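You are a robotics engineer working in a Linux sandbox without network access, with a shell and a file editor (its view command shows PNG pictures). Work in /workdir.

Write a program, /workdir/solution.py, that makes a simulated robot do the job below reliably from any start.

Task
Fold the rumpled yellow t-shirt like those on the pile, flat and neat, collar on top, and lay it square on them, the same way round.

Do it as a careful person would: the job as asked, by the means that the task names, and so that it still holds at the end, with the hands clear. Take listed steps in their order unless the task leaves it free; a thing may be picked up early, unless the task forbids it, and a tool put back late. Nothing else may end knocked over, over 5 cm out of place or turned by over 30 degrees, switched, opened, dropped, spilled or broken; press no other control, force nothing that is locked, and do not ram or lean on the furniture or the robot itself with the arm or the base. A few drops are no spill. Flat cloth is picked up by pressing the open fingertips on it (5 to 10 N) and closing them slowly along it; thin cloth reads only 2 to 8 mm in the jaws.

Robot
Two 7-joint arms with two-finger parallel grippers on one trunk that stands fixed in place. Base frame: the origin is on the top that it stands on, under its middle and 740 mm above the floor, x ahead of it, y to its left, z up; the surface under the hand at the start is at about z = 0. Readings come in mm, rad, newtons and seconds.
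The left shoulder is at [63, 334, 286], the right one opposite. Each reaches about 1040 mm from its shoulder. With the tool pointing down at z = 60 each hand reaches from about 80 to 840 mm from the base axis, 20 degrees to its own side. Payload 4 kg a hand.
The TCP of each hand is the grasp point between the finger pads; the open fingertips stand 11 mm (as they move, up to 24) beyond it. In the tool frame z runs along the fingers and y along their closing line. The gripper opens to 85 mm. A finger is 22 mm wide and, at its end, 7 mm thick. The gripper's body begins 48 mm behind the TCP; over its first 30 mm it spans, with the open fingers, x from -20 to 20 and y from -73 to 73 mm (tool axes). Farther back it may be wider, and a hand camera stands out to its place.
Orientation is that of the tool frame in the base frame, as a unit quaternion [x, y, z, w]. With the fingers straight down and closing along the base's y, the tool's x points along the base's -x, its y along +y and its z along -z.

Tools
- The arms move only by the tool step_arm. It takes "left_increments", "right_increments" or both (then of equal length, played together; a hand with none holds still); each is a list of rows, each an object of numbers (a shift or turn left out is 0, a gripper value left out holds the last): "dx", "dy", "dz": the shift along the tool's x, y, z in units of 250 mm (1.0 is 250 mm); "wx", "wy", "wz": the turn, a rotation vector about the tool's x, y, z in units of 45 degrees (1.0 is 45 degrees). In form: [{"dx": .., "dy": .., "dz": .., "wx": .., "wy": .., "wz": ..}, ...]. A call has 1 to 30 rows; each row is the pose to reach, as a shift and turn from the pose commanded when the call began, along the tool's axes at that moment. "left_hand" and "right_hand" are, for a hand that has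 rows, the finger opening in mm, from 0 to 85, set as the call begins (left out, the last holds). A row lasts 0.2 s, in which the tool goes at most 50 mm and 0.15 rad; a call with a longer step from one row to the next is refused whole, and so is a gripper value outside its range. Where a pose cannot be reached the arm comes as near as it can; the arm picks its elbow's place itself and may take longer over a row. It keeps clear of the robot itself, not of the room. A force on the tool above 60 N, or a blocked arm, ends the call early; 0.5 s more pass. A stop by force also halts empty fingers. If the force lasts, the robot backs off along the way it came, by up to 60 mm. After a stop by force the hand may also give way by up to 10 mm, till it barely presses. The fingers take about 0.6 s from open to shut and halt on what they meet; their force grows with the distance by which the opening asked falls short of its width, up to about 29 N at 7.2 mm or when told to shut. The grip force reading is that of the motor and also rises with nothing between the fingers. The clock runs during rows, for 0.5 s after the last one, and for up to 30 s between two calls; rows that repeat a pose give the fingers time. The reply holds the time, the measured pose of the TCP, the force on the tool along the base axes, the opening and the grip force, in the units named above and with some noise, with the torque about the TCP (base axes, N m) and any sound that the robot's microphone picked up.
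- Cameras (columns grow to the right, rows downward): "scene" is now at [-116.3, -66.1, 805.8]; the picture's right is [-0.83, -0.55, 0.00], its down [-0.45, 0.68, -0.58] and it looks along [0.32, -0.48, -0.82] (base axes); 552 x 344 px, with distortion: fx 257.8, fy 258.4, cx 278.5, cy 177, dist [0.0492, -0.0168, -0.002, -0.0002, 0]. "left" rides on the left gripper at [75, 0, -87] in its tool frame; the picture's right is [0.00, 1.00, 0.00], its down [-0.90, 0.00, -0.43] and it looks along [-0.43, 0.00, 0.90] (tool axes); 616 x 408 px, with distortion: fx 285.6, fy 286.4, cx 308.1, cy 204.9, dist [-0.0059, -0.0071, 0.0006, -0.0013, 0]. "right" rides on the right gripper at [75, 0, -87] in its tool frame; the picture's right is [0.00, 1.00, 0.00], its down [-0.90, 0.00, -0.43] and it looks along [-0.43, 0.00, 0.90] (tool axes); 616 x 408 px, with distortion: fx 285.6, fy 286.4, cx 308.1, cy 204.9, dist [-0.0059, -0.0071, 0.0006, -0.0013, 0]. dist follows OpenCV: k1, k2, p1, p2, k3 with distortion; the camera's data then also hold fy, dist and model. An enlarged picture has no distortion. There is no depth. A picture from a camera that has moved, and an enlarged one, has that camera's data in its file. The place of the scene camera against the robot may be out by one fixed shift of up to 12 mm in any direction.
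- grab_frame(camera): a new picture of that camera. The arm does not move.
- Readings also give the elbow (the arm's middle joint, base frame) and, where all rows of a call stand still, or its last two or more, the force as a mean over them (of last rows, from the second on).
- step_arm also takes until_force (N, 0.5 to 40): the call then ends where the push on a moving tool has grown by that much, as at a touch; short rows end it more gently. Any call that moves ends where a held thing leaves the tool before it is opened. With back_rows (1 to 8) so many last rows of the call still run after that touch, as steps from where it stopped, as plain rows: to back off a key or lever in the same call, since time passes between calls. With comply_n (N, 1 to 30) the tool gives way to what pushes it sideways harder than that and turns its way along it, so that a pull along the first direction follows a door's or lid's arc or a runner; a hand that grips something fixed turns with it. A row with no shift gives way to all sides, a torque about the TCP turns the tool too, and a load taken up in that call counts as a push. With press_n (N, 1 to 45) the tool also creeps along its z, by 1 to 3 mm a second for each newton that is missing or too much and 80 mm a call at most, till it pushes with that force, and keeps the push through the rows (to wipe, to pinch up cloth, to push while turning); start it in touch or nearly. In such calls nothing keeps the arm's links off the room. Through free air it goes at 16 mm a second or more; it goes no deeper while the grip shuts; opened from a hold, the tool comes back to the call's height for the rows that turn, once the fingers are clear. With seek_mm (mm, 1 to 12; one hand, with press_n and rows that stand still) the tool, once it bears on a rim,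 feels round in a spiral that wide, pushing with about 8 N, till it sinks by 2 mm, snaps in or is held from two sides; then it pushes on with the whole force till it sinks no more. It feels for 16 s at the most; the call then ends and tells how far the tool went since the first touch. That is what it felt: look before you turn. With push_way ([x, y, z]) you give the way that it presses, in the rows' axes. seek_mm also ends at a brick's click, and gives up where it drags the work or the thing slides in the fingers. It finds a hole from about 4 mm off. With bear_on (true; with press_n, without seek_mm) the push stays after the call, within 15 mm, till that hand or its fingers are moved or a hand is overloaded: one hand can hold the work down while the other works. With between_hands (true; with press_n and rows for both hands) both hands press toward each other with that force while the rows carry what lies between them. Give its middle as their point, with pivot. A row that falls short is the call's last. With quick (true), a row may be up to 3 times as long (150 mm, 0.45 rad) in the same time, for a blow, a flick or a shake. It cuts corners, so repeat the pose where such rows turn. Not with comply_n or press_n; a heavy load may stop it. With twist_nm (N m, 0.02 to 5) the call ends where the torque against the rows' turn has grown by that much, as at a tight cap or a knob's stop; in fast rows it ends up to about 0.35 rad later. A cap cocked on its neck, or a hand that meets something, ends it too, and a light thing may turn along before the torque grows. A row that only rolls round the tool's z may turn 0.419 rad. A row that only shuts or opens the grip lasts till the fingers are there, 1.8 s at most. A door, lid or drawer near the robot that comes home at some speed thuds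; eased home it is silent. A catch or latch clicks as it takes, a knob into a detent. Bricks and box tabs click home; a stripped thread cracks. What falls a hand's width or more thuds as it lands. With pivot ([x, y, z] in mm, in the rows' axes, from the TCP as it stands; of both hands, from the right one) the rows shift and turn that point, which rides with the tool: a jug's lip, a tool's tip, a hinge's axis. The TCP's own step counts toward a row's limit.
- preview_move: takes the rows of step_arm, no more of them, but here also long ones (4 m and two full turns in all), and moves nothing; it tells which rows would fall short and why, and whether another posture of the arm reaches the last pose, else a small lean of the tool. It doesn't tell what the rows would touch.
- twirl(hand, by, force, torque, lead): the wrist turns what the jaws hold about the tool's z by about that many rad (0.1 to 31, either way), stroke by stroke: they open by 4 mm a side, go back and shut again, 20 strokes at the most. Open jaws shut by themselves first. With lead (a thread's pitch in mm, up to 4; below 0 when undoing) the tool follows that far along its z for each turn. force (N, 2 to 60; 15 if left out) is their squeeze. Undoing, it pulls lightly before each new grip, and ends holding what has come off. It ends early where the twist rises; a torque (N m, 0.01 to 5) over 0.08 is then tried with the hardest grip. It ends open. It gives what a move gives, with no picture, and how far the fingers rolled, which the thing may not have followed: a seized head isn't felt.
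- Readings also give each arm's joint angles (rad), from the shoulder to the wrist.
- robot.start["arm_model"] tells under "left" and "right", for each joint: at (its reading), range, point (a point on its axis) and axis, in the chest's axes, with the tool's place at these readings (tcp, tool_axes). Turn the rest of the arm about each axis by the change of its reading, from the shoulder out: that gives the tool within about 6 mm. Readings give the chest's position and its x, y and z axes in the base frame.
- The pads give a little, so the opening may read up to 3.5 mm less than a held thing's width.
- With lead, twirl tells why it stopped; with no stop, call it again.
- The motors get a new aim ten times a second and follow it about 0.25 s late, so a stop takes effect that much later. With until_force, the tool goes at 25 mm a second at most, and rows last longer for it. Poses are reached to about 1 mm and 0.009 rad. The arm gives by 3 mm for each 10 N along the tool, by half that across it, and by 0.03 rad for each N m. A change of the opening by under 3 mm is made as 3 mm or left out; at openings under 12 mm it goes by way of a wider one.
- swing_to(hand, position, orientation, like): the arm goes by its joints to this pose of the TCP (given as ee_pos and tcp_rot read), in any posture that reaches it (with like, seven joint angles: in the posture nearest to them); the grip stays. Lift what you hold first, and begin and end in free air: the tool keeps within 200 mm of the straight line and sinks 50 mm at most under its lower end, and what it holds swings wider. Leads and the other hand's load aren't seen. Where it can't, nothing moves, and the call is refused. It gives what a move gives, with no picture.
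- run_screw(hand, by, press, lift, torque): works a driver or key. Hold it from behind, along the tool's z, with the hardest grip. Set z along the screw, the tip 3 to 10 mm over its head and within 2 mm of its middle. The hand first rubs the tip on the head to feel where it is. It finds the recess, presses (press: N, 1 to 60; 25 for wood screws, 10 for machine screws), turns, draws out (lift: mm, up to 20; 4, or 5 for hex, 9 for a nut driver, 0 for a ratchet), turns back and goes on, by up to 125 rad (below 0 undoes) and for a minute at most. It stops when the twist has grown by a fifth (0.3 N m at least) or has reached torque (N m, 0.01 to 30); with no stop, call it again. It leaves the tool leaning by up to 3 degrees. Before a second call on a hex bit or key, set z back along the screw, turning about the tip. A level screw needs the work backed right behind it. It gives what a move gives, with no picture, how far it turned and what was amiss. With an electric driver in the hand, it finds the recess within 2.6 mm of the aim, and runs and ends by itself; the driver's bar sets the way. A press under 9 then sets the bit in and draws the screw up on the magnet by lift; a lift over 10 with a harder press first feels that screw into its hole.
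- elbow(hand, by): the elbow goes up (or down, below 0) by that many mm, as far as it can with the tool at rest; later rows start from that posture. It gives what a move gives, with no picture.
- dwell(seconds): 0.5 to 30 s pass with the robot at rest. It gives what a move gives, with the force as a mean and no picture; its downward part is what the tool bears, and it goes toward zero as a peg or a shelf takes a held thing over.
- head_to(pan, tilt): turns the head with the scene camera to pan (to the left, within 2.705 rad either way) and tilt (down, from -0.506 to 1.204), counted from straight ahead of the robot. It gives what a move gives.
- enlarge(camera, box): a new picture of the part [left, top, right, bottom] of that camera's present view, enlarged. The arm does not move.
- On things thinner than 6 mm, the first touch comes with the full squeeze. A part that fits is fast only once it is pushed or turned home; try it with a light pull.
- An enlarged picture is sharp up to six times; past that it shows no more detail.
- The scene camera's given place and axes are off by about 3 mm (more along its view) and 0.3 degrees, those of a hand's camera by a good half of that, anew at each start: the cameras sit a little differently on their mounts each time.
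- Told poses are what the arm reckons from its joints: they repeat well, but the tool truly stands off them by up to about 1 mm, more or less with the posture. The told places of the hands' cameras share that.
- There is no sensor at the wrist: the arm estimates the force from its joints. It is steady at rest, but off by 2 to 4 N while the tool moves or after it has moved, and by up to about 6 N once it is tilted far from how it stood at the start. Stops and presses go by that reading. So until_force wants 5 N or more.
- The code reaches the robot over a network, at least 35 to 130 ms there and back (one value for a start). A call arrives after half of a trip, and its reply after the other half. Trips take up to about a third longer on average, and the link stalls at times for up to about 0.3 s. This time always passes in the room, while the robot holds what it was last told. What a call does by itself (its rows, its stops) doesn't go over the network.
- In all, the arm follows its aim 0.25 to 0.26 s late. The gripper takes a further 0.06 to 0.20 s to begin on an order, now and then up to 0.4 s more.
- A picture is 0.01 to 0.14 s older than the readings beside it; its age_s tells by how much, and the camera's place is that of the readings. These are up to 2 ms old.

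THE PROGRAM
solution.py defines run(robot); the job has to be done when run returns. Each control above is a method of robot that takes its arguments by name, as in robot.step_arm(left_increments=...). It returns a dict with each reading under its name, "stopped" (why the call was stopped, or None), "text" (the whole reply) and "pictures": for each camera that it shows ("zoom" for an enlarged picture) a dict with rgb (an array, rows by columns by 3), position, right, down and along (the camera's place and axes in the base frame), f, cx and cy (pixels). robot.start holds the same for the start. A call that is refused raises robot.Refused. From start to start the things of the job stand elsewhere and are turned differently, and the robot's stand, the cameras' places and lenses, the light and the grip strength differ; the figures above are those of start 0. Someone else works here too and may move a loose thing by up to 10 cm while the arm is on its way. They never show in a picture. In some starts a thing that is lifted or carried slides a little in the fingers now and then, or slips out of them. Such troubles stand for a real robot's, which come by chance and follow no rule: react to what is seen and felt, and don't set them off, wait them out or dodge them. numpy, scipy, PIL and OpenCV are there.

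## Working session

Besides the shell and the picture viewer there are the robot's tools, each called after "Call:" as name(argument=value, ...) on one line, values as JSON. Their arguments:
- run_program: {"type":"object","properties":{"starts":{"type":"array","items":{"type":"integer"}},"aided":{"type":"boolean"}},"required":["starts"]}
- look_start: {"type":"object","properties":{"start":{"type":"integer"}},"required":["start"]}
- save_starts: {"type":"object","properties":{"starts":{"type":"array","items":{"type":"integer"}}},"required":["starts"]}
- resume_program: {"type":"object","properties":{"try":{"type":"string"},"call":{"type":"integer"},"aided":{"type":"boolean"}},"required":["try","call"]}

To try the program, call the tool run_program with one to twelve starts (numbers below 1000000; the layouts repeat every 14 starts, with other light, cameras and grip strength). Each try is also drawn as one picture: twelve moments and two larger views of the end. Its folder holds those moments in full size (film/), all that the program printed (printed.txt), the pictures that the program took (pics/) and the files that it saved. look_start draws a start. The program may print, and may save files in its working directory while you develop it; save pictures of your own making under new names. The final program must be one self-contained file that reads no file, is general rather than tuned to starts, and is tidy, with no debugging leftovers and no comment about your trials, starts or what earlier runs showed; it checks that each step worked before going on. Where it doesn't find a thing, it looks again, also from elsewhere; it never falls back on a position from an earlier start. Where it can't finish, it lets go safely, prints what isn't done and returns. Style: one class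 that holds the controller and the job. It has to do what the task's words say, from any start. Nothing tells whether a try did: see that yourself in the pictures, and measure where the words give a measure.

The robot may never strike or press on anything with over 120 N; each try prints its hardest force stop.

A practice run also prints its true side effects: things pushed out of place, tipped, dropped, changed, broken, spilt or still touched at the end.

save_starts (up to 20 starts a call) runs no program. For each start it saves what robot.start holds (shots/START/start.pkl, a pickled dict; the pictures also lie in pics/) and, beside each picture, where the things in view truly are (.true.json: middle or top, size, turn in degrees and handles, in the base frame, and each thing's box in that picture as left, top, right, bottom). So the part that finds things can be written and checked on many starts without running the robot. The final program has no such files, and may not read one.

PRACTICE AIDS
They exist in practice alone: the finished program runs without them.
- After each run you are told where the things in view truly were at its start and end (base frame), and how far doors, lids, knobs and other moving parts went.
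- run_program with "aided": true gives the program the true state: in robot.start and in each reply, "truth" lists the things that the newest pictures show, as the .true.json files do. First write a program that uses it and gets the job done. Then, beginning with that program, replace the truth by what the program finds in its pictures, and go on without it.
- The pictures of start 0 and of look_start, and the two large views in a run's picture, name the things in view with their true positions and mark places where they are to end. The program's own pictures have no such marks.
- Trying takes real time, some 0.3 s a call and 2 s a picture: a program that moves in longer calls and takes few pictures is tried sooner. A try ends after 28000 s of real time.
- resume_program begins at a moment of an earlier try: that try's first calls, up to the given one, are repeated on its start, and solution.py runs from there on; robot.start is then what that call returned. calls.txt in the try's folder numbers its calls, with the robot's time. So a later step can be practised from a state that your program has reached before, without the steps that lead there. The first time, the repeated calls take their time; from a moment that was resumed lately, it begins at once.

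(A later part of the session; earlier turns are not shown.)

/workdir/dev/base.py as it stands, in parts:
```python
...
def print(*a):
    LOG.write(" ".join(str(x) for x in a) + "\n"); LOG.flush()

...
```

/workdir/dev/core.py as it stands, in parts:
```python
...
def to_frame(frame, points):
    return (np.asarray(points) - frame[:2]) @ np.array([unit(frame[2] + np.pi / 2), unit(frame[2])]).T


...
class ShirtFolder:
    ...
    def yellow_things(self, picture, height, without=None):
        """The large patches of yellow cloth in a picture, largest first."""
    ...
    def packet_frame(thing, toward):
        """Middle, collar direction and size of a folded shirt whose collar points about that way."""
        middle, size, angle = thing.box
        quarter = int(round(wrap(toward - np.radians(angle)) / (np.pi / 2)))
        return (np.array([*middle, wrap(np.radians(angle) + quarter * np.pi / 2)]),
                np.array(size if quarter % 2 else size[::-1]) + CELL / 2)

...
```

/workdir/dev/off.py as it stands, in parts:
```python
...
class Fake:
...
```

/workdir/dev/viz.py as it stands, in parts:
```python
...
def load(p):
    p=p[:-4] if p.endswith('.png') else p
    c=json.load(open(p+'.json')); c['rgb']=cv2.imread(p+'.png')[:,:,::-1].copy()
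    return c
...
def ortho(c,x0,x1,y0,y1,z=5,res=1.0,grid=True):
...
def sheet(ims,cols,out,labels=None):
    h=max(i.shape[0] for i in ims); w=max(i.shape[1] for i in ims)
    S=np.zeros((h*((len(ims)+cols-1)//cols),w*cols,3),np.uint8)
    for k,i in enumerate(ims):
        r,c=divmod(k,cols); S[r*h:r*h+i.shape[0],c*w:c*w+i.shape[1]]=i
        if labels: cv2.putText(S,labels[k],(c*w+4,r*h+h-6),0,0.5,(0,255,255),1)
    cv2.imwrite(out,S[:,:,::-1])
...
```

View /workdir/v/s.png

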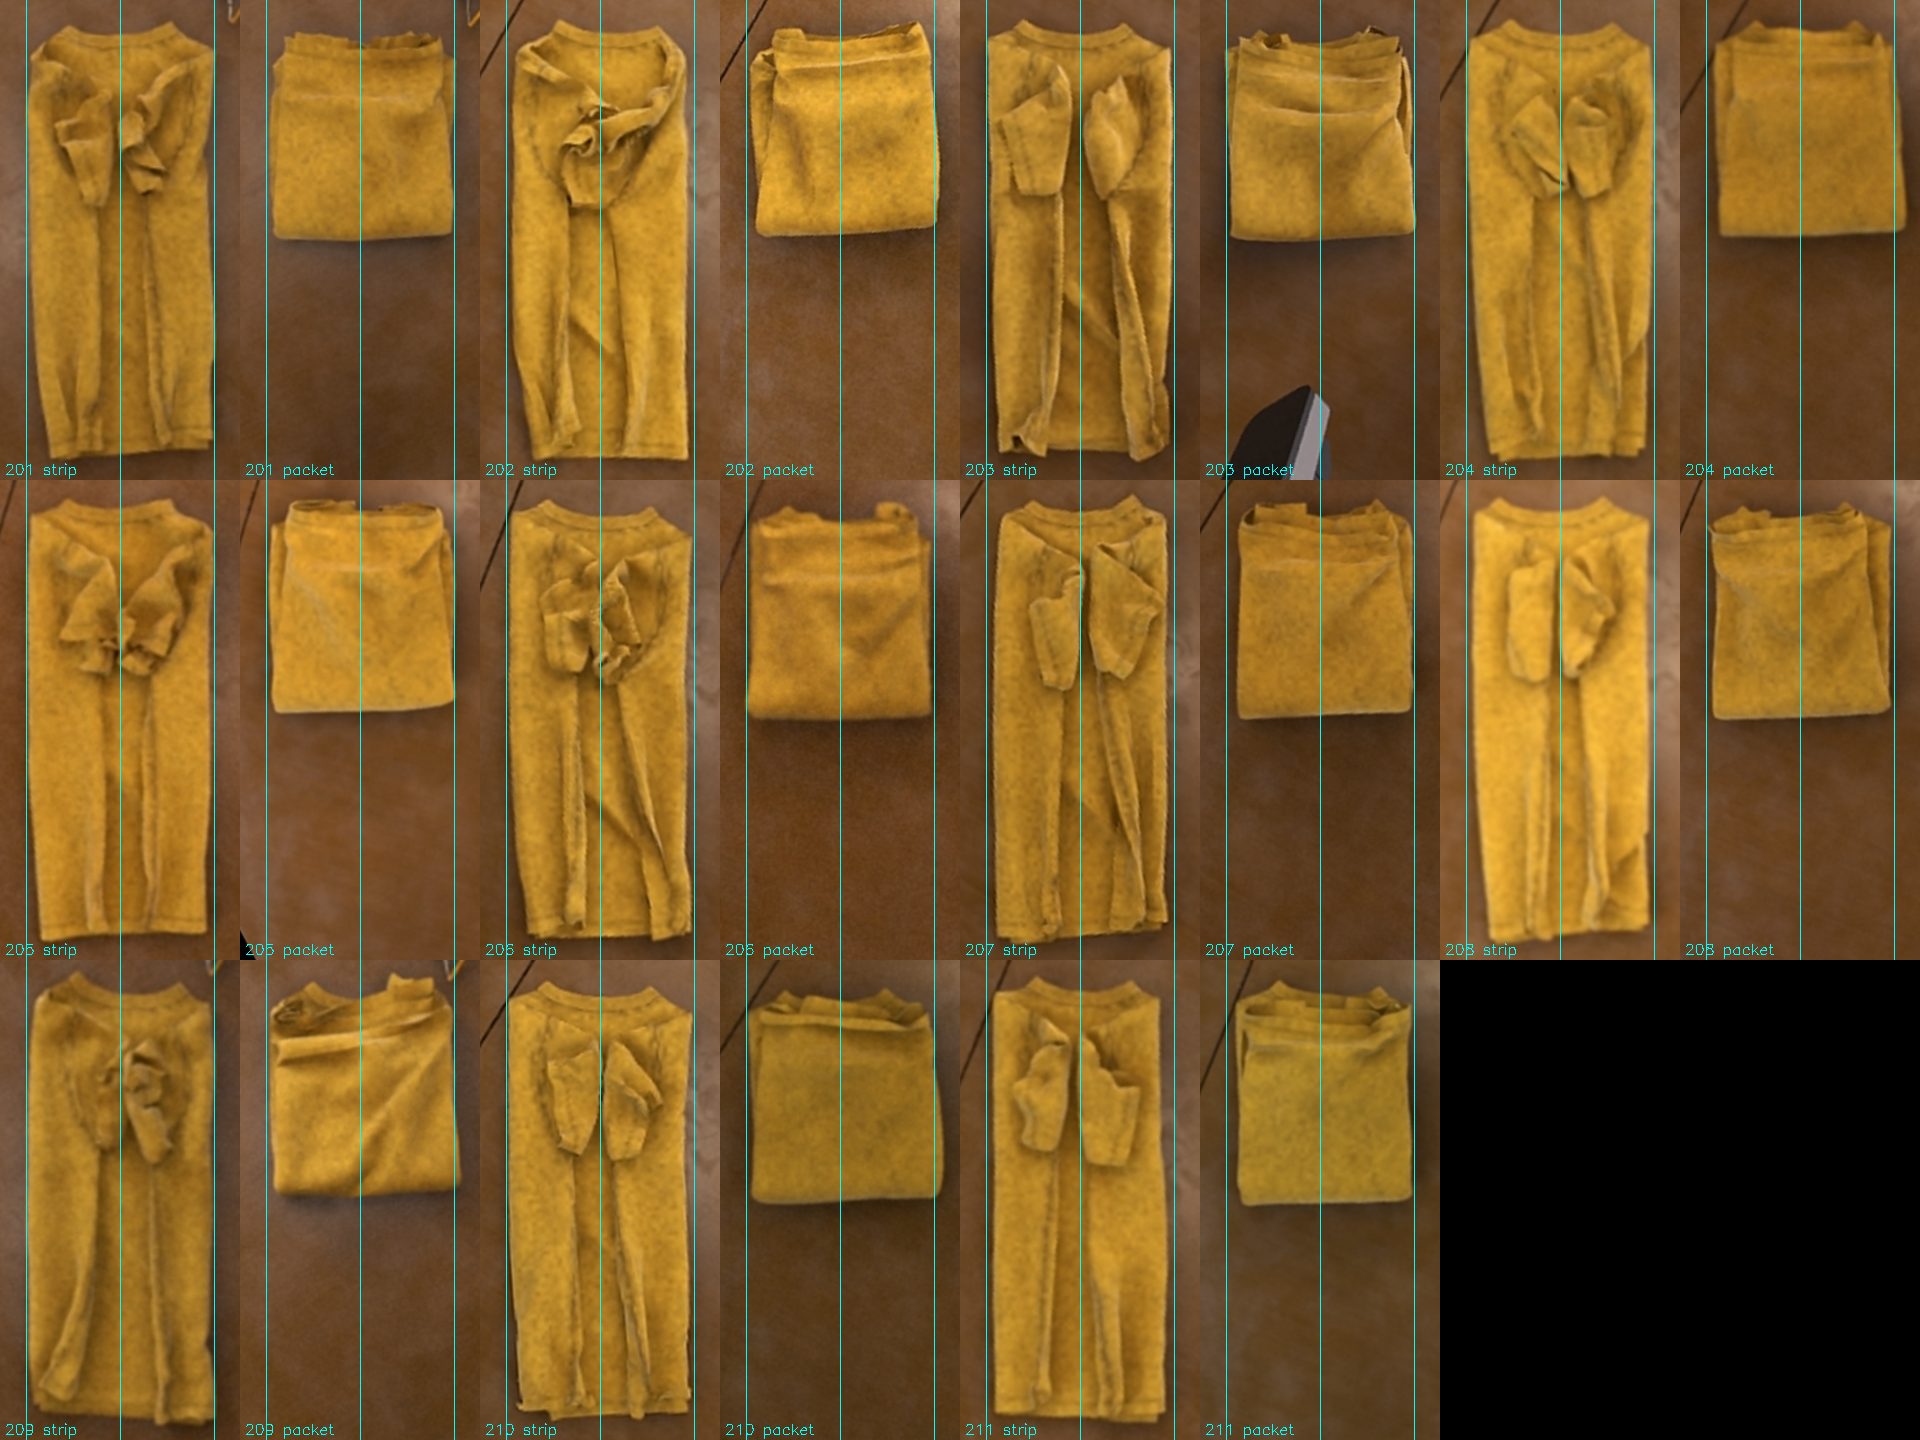

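View /workdir/runs/044_start200/film.png

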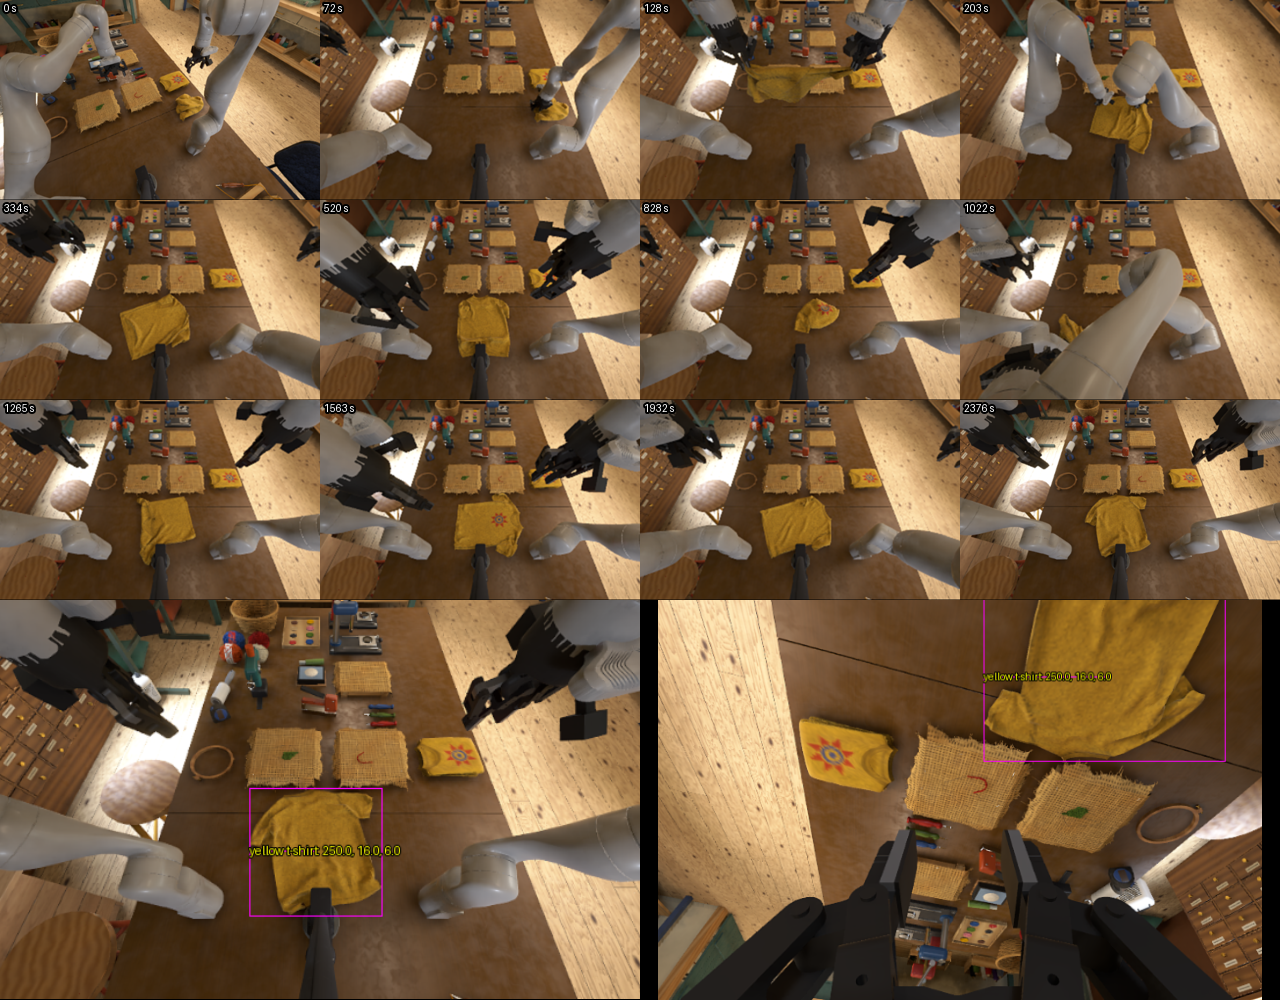

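```bash
cd /workdir; export OMP_NUM_THREADS=1; cat > dev/skew.py <<'E'
import re,glob,ast,numpy as np,os
for d in sorted(glob.glob('/workdir/runs/03[3-9]_*')+glob.glob('/workdir/runs/04[0-3]_*')):
    if not os.path.exists(d+'/log.txt'): continue
    L=open(d+'/log.txt').read().split('\n'); T=None; out=[]; fr=None; pile=None; stage=''; leans=''
    for i,l in enumerate(L):
        m=re.match(r'\s+TRUTH (\[\[.*\]\]) (\[.*?\])',l)
        if m:
            T=(np.array(ast.literal_eval(m[1]),float),np.array(ast.literal_eval(m[2]),float))
            if stage in('laid','patted') and T[1][2]>30:
                a=pile if pile is not None else (np.pi if T[1][1]>0 else np.pi/2)
                u=-np.array([-np.sin(a),np.cos(a)])
                out.append(f'{stage} {(T[0][:2,:2].mean(0)-T[1][:2])@u:.0f}')
                if stage=='patted': stage=''
        m=re.search(r'TRUTH pile \[([-\d.]+), ([-\d.]+), 3[01].0\] ([-\d.]+)',l)
        if m: pile=np.radians(float(m[3]))+np.pi/2
        if '< check_packet' in l and T:
            fr=np.array(re.findall(r'\[([^\]]*)\]',l)[-1].split(),float); u=np.array([-np.sin(fr[2]),np.cos(fr[2])])
            out.append(f'| down {(T[0][:2,:2].mean(0)-T[1][:2])@u:.0f}')
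        if '> turn_over' in l: stage='laid'
        if '> pat' in l: stage='patted'
    if any('laid' in o or 'patted' in o for o in out): print(os.path.basename(d),int(re.findall(r'\d+',d)[-1])%14,*out)
E
python3 dev/skew.py; grep -n "" runs/044_start210/calls.txt | sed -n '195,232p' | cut -c1-220
```

```text
033_start15 1 | down -25 laid -6 laid -5 laid -7 laid -6 laid -6
033_start16 2 | down -19 laid -1 laid -4 laid -1 laid -1
033_start17 3 | down -1 laid -19 laid -22 laid -20 laid -20
033_start19 5 | down 2 laid 3 laid -3 laid 2 laid 2
033_start20 6 | down 1 laid -11 laid -11 laid -13 laid -11 laid -11
033_start21 7 | down 3 laid -1 laid -6 laid 0 laid 0
034_start30 2 | down -16 laid -2 laid -7 laid -4 laid -4
034_start31 3 | down 8 laid 7 laid 5 laid 7 laid 7
034_start35 7 | down -13 laid 4 laid 3 laid 5 laid 5
034_start39 11 | down -10 laid 1 laid -0 laid 1 laid 1 laid 1
034_start40 12 | down -12 laid -8 laid -8 laid -10 laid -9 laid -9
034_start41 13 | down 6 laid -5 laid -8 laid -5 laid -5
035_start42 0 | down 4 laid 2 laid 1 laid 1 laid 1 laid 1
035_start44 2 | down -13 | down -26 laid -30 laid -31 laid -30 laid -30
035_start45 3 | down -15 | down 2 laid 4 laid -4 laid 4 laid 4
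035_start47 5 | down -13 laid -19 laid -21 laid -19 laid -19
035_start48 6 | down -14 laid 1 laid 0 laid 0 laid 1 laid 1
035_start49 7 | down 8 laid -4 laid -9 laid -5 laid -5
035_start50 8 | down 19 laid 5 laid -2 laid 6 laid 5 laid 5 laid -229 | down -12 laid -16 laid -17 laid -18 laid -17 laid -17
035_start51 9 | down -10 laid -9 laid -9 laid -10 laid -9 laid -9 | down -7 laid -7 laid -8 laid -8 laid -8 laid -8
035_start52 10 | down -5 laid 7 laid 7 laid 6 laid 8 laid 8
035_start53 11 | down -25 laid -5 laid -6 laid -5 laid -4 laid -4 | down 23 laid 8 laid 8 laid 8 laid 9 laid 9
039_start57 1 | down -11 patted -1
039_start58 2 | down -3 patted 6
039_start59 3 | down -25 patted -23
039_start60 4 | down -7 patted 3
039_start61 5 | down 13 patted 16
039_start62 6 | down -9 patted -7
039_start63 7 | down 4 patted -8
039_start64 8 | down -7 patted 5
039_start66 10 | down -11 | down 8 patted 0
039_start67 11 | down -12 patted -13 | down -23 patted -9
040_start100 2 | down -17 patted -39
040_start104 6 | down 2 patted 22
040_start105 7 | down -2 patted -4
040_start106 8 | down -25 patted -13
040_start108 10 | down 23 patted 8 | down 20 patted 27
040_start109 11 | down -32 patted -23
040_start111 13 | down -1 patted -16
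040_start116 4 | down 29 patted 26
040_start144 4 | down 4 patted -2
040_start158 4 | down 49 patted 44
195:195 506.5 s swing_to
196:196 511.1 s swing_to
197:197 512.3 s step_arm
198:198 514.2 s step_arm
199:199 515.4 s step_arm
200:200 517.8 s step_arm
201:201 518.9 s step_arm
202:202 520.1 s step_arm
203:203 522.5 s step_arm
204:204 523.4 s step_arm
205:205 524.6 s step_arm
206:206 527.0 s step_arm
207:207 528.0 s step_arm
208:208 529.1 s step_arm
209:209 531.5 s step_arm
210:210 532.6 s step_arm
211:211 534.5 s step_arm
212:212 537.7 s step_arm
213:213 538.6 s step_arm
214:214 539.8 s step_arm
215:215 542.2 s step_arm
216:216 543.2 s step_arm
217:217 545.1 s step_arm
218:218 548.2 s step_arm
219:219 549.2 s step_arm
220:220 550.4 s step_arm
221:221 552.7 s step_arm
222:222 553.7 s step_arm
223:223 554.9 s step_arm
224:224 557.3 s step_arm
225:225 558.2 s step_arm
226:226 559.4 s step_arm
227:227 561.9 s step_arm
228:228 562.9 s step_arm
229:229 563.9 s step_arm
230:230 565.7 s step_arm
231:231 571.5 s swing_to
232:232 572.6 s step_arm
```

```bash
cd /workdir; export OMP_NUM_THREADS=1; cat > dev/endz.py <<'E'
import sys,re; sys.path.insert(0,'/workdir/dev')
from off import *
ims=[];nm=[]
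f=ShirtFolder(Fake(0))
for run in sys.argv[2:]:
    run,_,pic=run.partition(':')
    s=int(run.split('start')[1])%14; toward=np.pi if s in (2,3,5,7,13) else np.pi/2
    fs=[x for x in sorted(glob.glob(f'/workdir/runs/{run}/pics/*.png'),key=lambda p:int(os.path.basename(p).split('_')[0])) if '/000_' not in x]
    c=load(fs[int(pic or -1)]); st=[t for t in f.yellow_things(c,54) if t.emblem is not None][0]
    fr,size=f.packet_frame(st,toward); loc=to_frame(fr,st.outline)
    side=[]
    for sg in (1,-1):
        e=np.array([ (sg*loc[abs(loc[:,1]-v)<3,0]).max() for v in np.arange(-95,86,4)]); side.append(round(e.max()-np.median(e),1))
    print(run[4:],os.path.basename(fs[int(pic or -1)]),np.round(size),'beyond own median side',side,'cam',np.round(to_frame(fr,c['position'][:2])),round(c['position'][2]))
    x,y,a=fr; r=0.4; H=180
    im=ortho(c,x-H,x+H,y-H,y+H,z=54,res=r,grid=False)
    k=im.shape[0]/2; im=cv2.warpAffine(im,cv2.getRotationMatrix2D((k,k),-np.degrees(a),1),im.shape[:2]); k=int(k)
    for u in range(-110,111,10): cv2.line(im,(k+int(u/r),k-150),(k+int(u/r),k-140),(0,255,255),1)
    ims.append(im[k-320:k+320,k-300:k+300].copy()); nm.append(run[4:]+' '+pic)
sheet(ims,int(sys.argv[1]),'/workdir/v/s.png',nm)
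E
rm -f v/s.png; ls runs/044_start209/pics/*.png | xargs -n1 basename | sort -n | tr '\n' ' '; python3 dev/endz.py 3 044_start{202,210,211,204,206,209}
```

```text
000_left.png 000_right.png 000_scene.png 008_scene.png 013_left.png 018_left.png 025_left.png 046_left.png 073_left.png 079_left.png 106_left.png 111_left.png 134_left.png 158_left.png 179_left.png 199_left.png 218_left.png 239_left.png 257_left.png 262_left.png 276_left.png 336_left.png 350_left.png 355_left.png 363_left.png 381_left.png 400_left.png 421_left.png 426_left.png 446_left.png 466_left.png 486_left.png 504_left.png 524_left.png 541_left.png 546_left.png 560_left.png 618_left.png 635_left.png 640_left.png 657_left.png 663_left.png 679_left.png 684_left.png 707_left.png 712_left.png 733_left.png 754_left.png 759_left.png 776_left.png 799_left.png 804_left.png 825_left.png 844_left.png 863_left.png 882_left.png 899_left.png 917_left.png 922_left.png 935_left.png 990_left.png 1003_left.png 1009_left.png start202 338_right.png [199. 231.] beyond own median side [np.float64(3.0), np.float64(6.0)] cam [120.  29.] 515
start210 305_right.png [206. 235.] beyond own median side [np.float64(3.0), np.float64(1.5)] cam [121.  27.] 515
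start211 335_right.png [193. 231.] beyond own median side [np.float64(2.0), np.float64(4.0)] cam [125.  30.] 515
start204 327_right.png [198. 238.] beyond own median side [np.float64(3.6), np.float64(1.5)] cam [124.  29.] 515
start206 311_right.png [195. 239.] beyond own median side [np.float64(2.6), np.float64(5.4)] cam [128.  36.] 515
start209 1009_left.png [189. 242.] beyond own median side [np.float64(3.2), np.float64(4.5)] cam [55. 86.] 512
```

View /workdir/v/s.png

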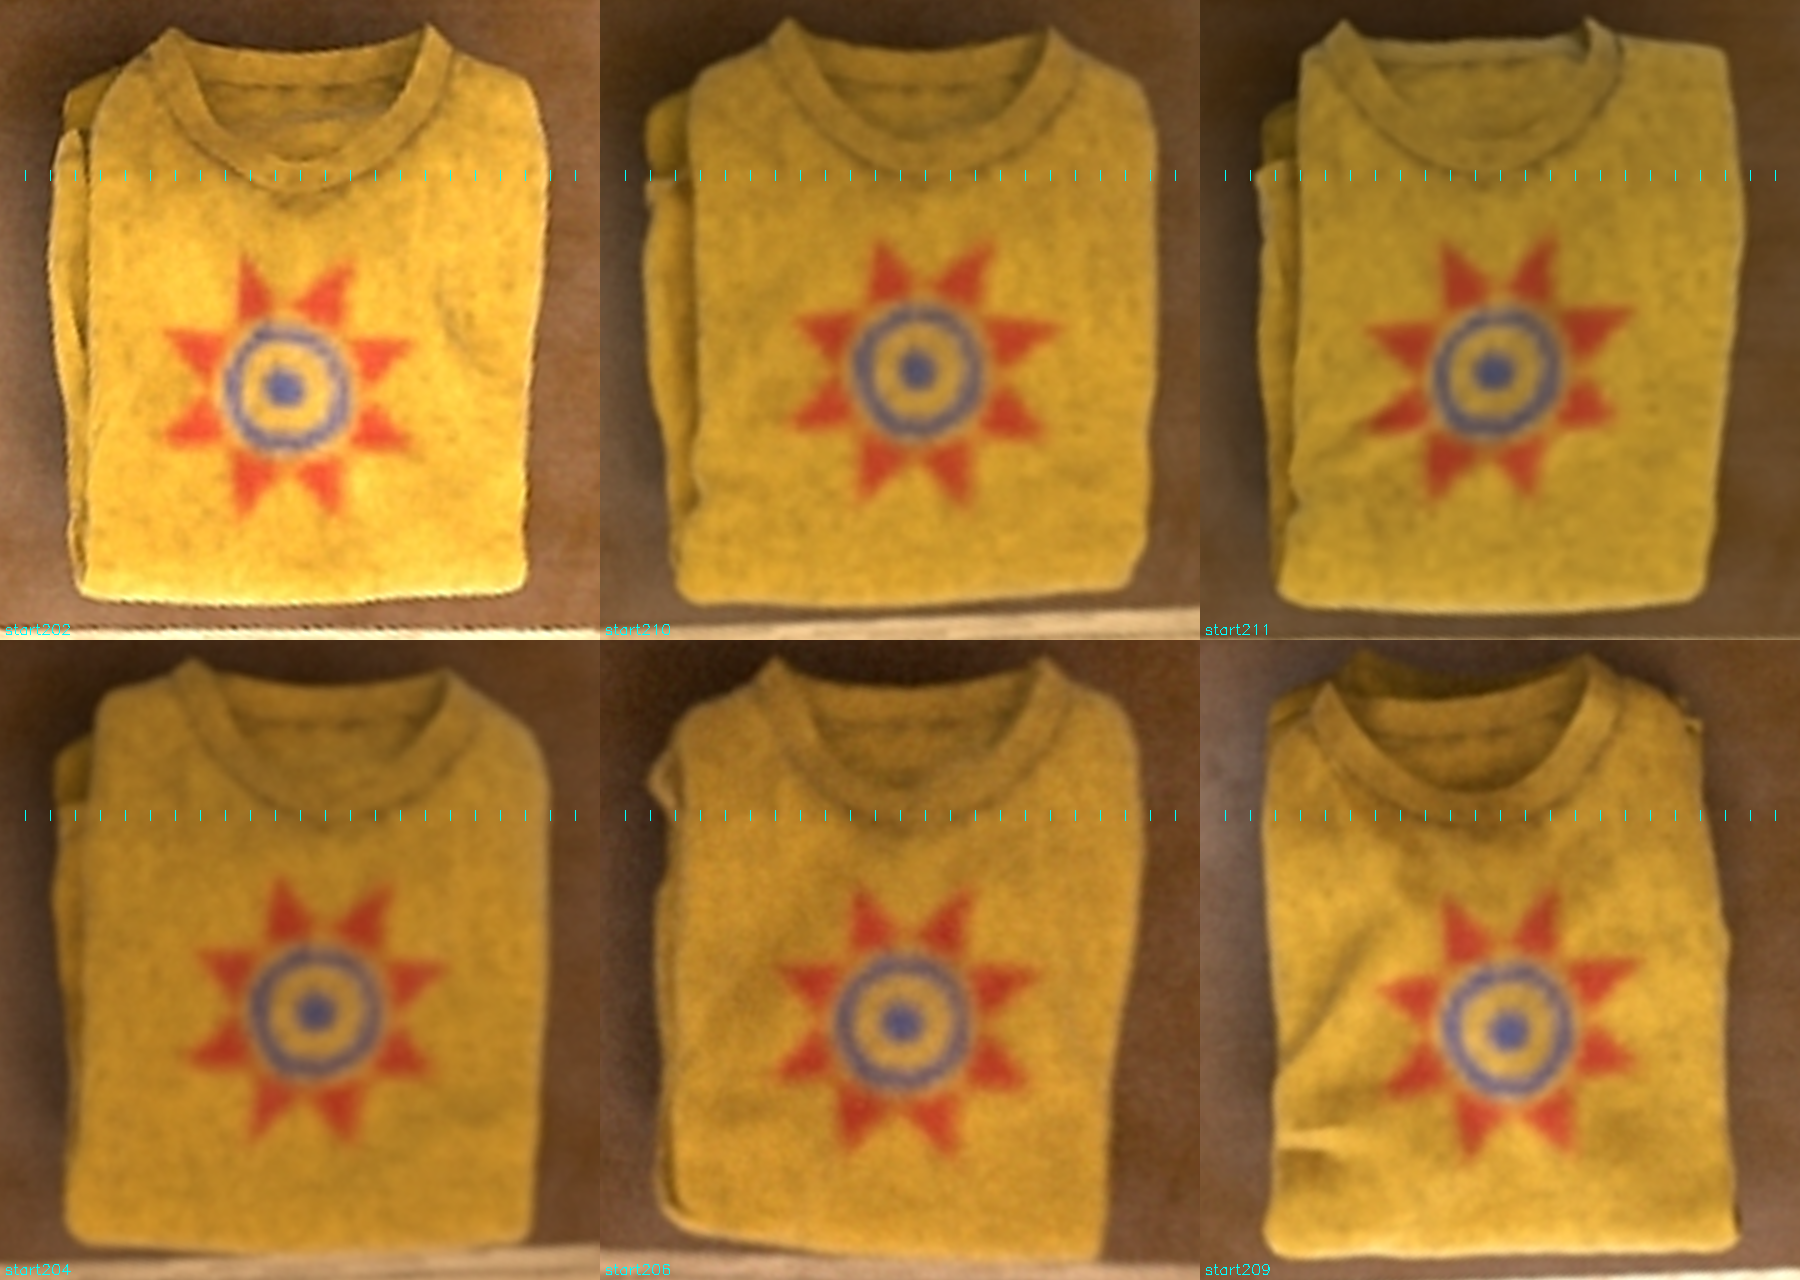

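```bash
cd /workdir; export OMP_NUM_THREADS=1; ls -d runs/03[3-9]* runs/04[0-3]* | xargs -n1 basename | tr '\n' ' '; grep -c "def pat" runs/033_start15/solution.py runs/034_start39/solution.py runs/035_start42/solution.py runs/039_start57/solution.py; sed -i 's/r=0.4; H=180/r=0.8; H=180/; s/k-320:k+320,k-300:k+300/k-160:k+160,k-150:k+150/; s/k-150),(k+int(u\/r),k-140)/k-75),(k+int(u\/r),k-70)/' dev/endz.py; rm -f v/s.png; python3 dev/endz.py 6 033_start{15,20} 034_start{39,40} 035_start{42,48,50,51,52,53} 039_start{57,60,62,64,66,67} 040_start{104,106,108,109} 2>&1 | cut -c1-40; cat dev/job41.py dev/job42.py dev/job43.py
```

```text
033_start14 033_start15 033_start16 033_start17 033_start18 033_start19 033_start20 033_start21 033_start22 033_start23 033_start25 033_start27 034_start28 034_start29 034_start30 034_start31 034_start32 034_start33 034_start35 034_start36 034_start38 034_start39 034_start40 034_start41 035_start42 035_start43 035_start44 035_start45 035_start46 035_start47 035_start48 035_start49 035_start50 035_start51 035_start52 035_start53 036_start39 037_start39 038_start39 039_start57 039_start58 039_start59 039_start60 039_start61 039_start62 039_start63 039_start64 039_start66 039_start67 039_start74 039_start88 040_start100 040_start102 040_start104 040_start105 040_start106 040_start108 040_start109 040_start111 040_start116 040_start130 040_start144 040_start158 041_start144 042_start144 043_start144 runs/033_start15/solution.py:1
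runs/034_start39/solution.py:1
runs/035_start42/solution.py:1
runs/039_start57/solution.py:2
start15 351_right.png [236. 228.] beyond
start20 301_right.png [237. 233.] beyond
start39 262_right.png [213. 227.] beyond
start40 392_right.png [221. 236.] beyond
start42 297_right.png [222. 221.] beyond
start48 769_right.png [221. 231.] beyond
start50 770_right.png [234. 238.] beyond
start51 574_right.png [220. 229.] beyond
start52 609_right.png [220. 230.] beyond
start53 600_right.png [224. 220.] beyond
start57 513_right.png [197. 233.] beyond
start60 696_right.png [178. 228.] beyond
start62 359_right.png [196. 230.] beyond
start64 346_right.png [189. 228.] beyond
start66 685_right.png [194. 231.] beyond
start67 618_right.png [193. 227.] beyond
start104 350_right.png [189. 243.] beyon
start106 311_right.png [199. 244.] beyon
start108 830_right.png [199. 230.] beyon
start109 362_right.png [198. 236.] beyon
def job(f):
    OPEN = 26
    restore(f, "040_start144")
    f.pile.frame = np.array([351., -320, 1.57]); f.laden = True; f.map_pile()
    def see():
        f.picture("right"); f.picture("left")
    see()
    f.stay(HANDS, 2, OPEN)
    see()
    f.follow({h: [f.pose[h] + [0, 0, 80, 0, 0, 0]] for h in HANDS}, 35)
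    see()
    f.withdraw()
    f.look_at(f.pile.frame[:2], 400, 130)
def job(f):
    restore(f, "040_start144")
    f.pile.frame = np.array([351., -320, 1.57]); f.laden = True; f.map_pile()
    f.stay(HANDS, 2, 26)
    f.follow({h: [f.pose[h] + [0, 0, 80, 0, 0, 0]] for h in HANDS}, 35)
    f.withdraw()
    f.picture("right")
    self = f
    pile, hand = self.pile, self.nearer_hand(self.pile.frame[:2])
    spots = [(u, v) for v in (-0.41, -0.2, 0, 0.18, 0.35) for u in (-0.26, 0.26)]
    plan = self.plan_visit({hand: [(*to_table(pile.frame, pile.size * spot), pile.top + 90, pile.frame[2] + np.pi / 2, 0)
                                   for spot in spots]}, tall=2 * LOW, neat=True)
    self.approach(plan, 45, False)
    f.picture("right")
    for i in range(3, 6):
        over = self.pose[hand]
        self.step({hand: [over - [0, 0, z, 0, 0, 0] for z in range(10, 71, 10)]}, until_force=10)
        f.picture("right")
        self.follow({hand: [over]}, 30)
        self.carry_out(plan, i, i + 1)
        f.picture("right")
def job(f):
    restore(f, "040_start144")
    f.pile.frame = np.array([351., -320, 1.57]); f.laden = True; f.map_pile()
    f.stay(HANDS, 2, 26)
    f.follow({h: [f.pose[h] + [0, 0, 80, 0, 0, 0]] for h in HANDS}, 35)
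    f.follow({"left": [f.pose["left"] + [0, 250, 120, 0, 0, 0]]}, 110)
    pile, hand = f.pile, "right"
    yaw = f.pose[hand][3] + wrap(pile.frame[2] + np.pi - f.pose[hand][3], np.pi)
    for u, v in ((-0.26, -0.41), (0.26, -0.41), (-0.26, -0.2), (0.26, -0.2), (-0.26, 0), (0.26, 0)):
        over = np.array([*to_table(pile.frame, pile.size * (u, v)), 125, yaw, 0, 0])
        f.follow({hand: [over]}, 46, 45)
        f.follow({hand: [over - [0, 0, 44, 0, 0, 0]]}, 15)
        f.follow({hand: [over]}, 30)
        f.picture("right")
    f.follow({hand: [over - [0, 0, 50, 0, 0, 0]]}, 15)
    f.picture("right")
    f.step({hand: [over - [0, 0, z, 0, 0, 0] for z in (57, 65)]}, until_force=10)
    f.picture("right")
```

View /workdir/v/s.png

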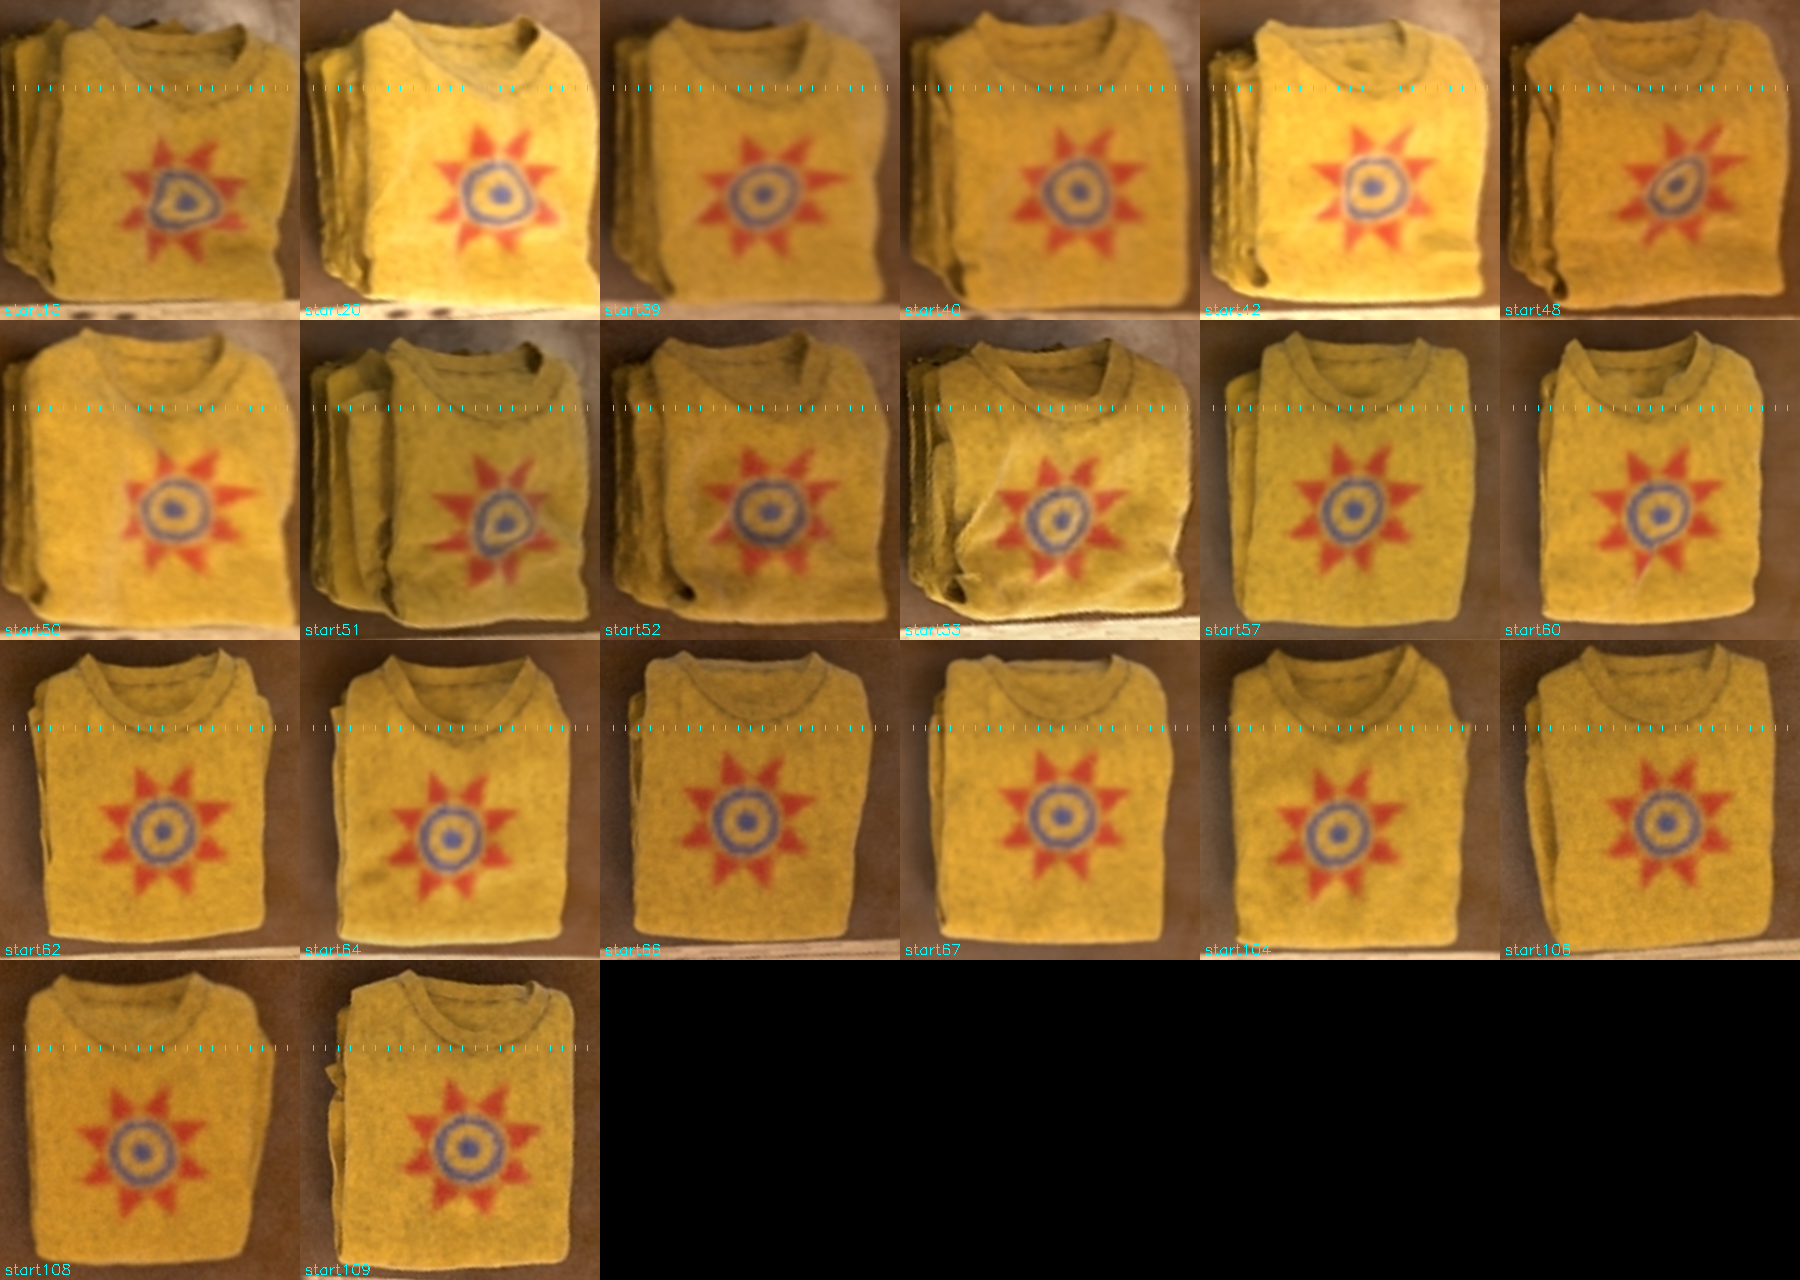

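```bash
cd /workdir; export OMP_NUM_THREADS=1; python3 - <<'E'
import glob,os
fs=[x for x in sorted(glob.glob('runs/044_start209/pics/*.png'),key=lambda p:int(os.path.basename(p).split('_')[0])) if '/000_' not in x]
print([(i,os.path.basename(x)[:4]) for i,x in enumerate(fs) if os.path.basename(x)[:3] in('276','336','355','560','618','640')])
E
rm -f v/s.png; python3 dev/endz.py 6 039_start{58,59,61,63} 040_start{100,105,111} 044_start{201,203,209} 044_start209:{17,18,20,33,34,36} 2>&1 | cut -c1-140
```

```text
[(17, '276_'), (18, '336_'), (20, '355_'), (33, '560_'), (34, '618_'), (36, '640_')]
start58 325_left.png [189. 237.] beyond own median side [np.float64(4.0), np.float64(1.0)] cam [49. 89.] 511
start59 483_left.png [177. 234.] beyond own median side [np.float64(1.5), np.float64(2.5)] cam [52. 87.] 511
start61 287_left.png [193. 241.] beyond own median side [np.float64(0.0), np.float64(4.0)] cam [50. 87.] 512
start63 301_left.png [183. 237.] beyond own median side [np.float64(1.5), np.float64(3.6)] cam [51. 90.] 511
start100 622_left.png [199. 241.] beyond own median side [np.float64(2.0), np.float64(6.0)] cam [51. 85.] 511
start105 322_left.png [191. 238.] beyond own median side [np.float64(5.3), np.float64(1.0)] cam [55. 85.] 512
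start111 485_left.png [195. 239.] beyond own median side [np.float64(4.0), np.float64(4.0)] cam [51. 88.] 511
start201 311_left.png [189. 238.] beyond own median side [np.float64(3.9), np.float64(4.8)] cam [43. 91.] 511
start203 425_left.png [191. 231.] beyond own median side [np.float64(4.0), np.float64(6.0)] cam [53. 86.] 512
start209 1009_left.png [189. 242.] beyond own median side [np.float64(3.2), np.float64(4.5)] cam [55. 86.] 512
start209 276_left.png [180. 214.] beyond own median side [np.float64(2.5), np.float64(5.6)] cam [-41. 132.] 515
start209 336_left.png [204. 261.] beyond own median side [np.float64(5.1), np.float64(7.3)] cam [-51. 138.] 515
start209 355_left.png [199. 255.] beyond own median side [np.float64(11.0), np.float64(2.0)] cam [47. 89.] 511
start209 560_left.png [181. 216.] beyond own median side [np.float64(1.8), np.float64(7.9)] cam [-28. 137.] 515
start209 618_left.png [205. 259.] beyond own median side [np.float64(6.4), np.float64(6.5)] cam [-26. 144.] 515
start209 640_left.png [203. 253.] beyond own median side [np.float64(8.0), np.float64(4.0)] cam [ 73. 134.] 652
```

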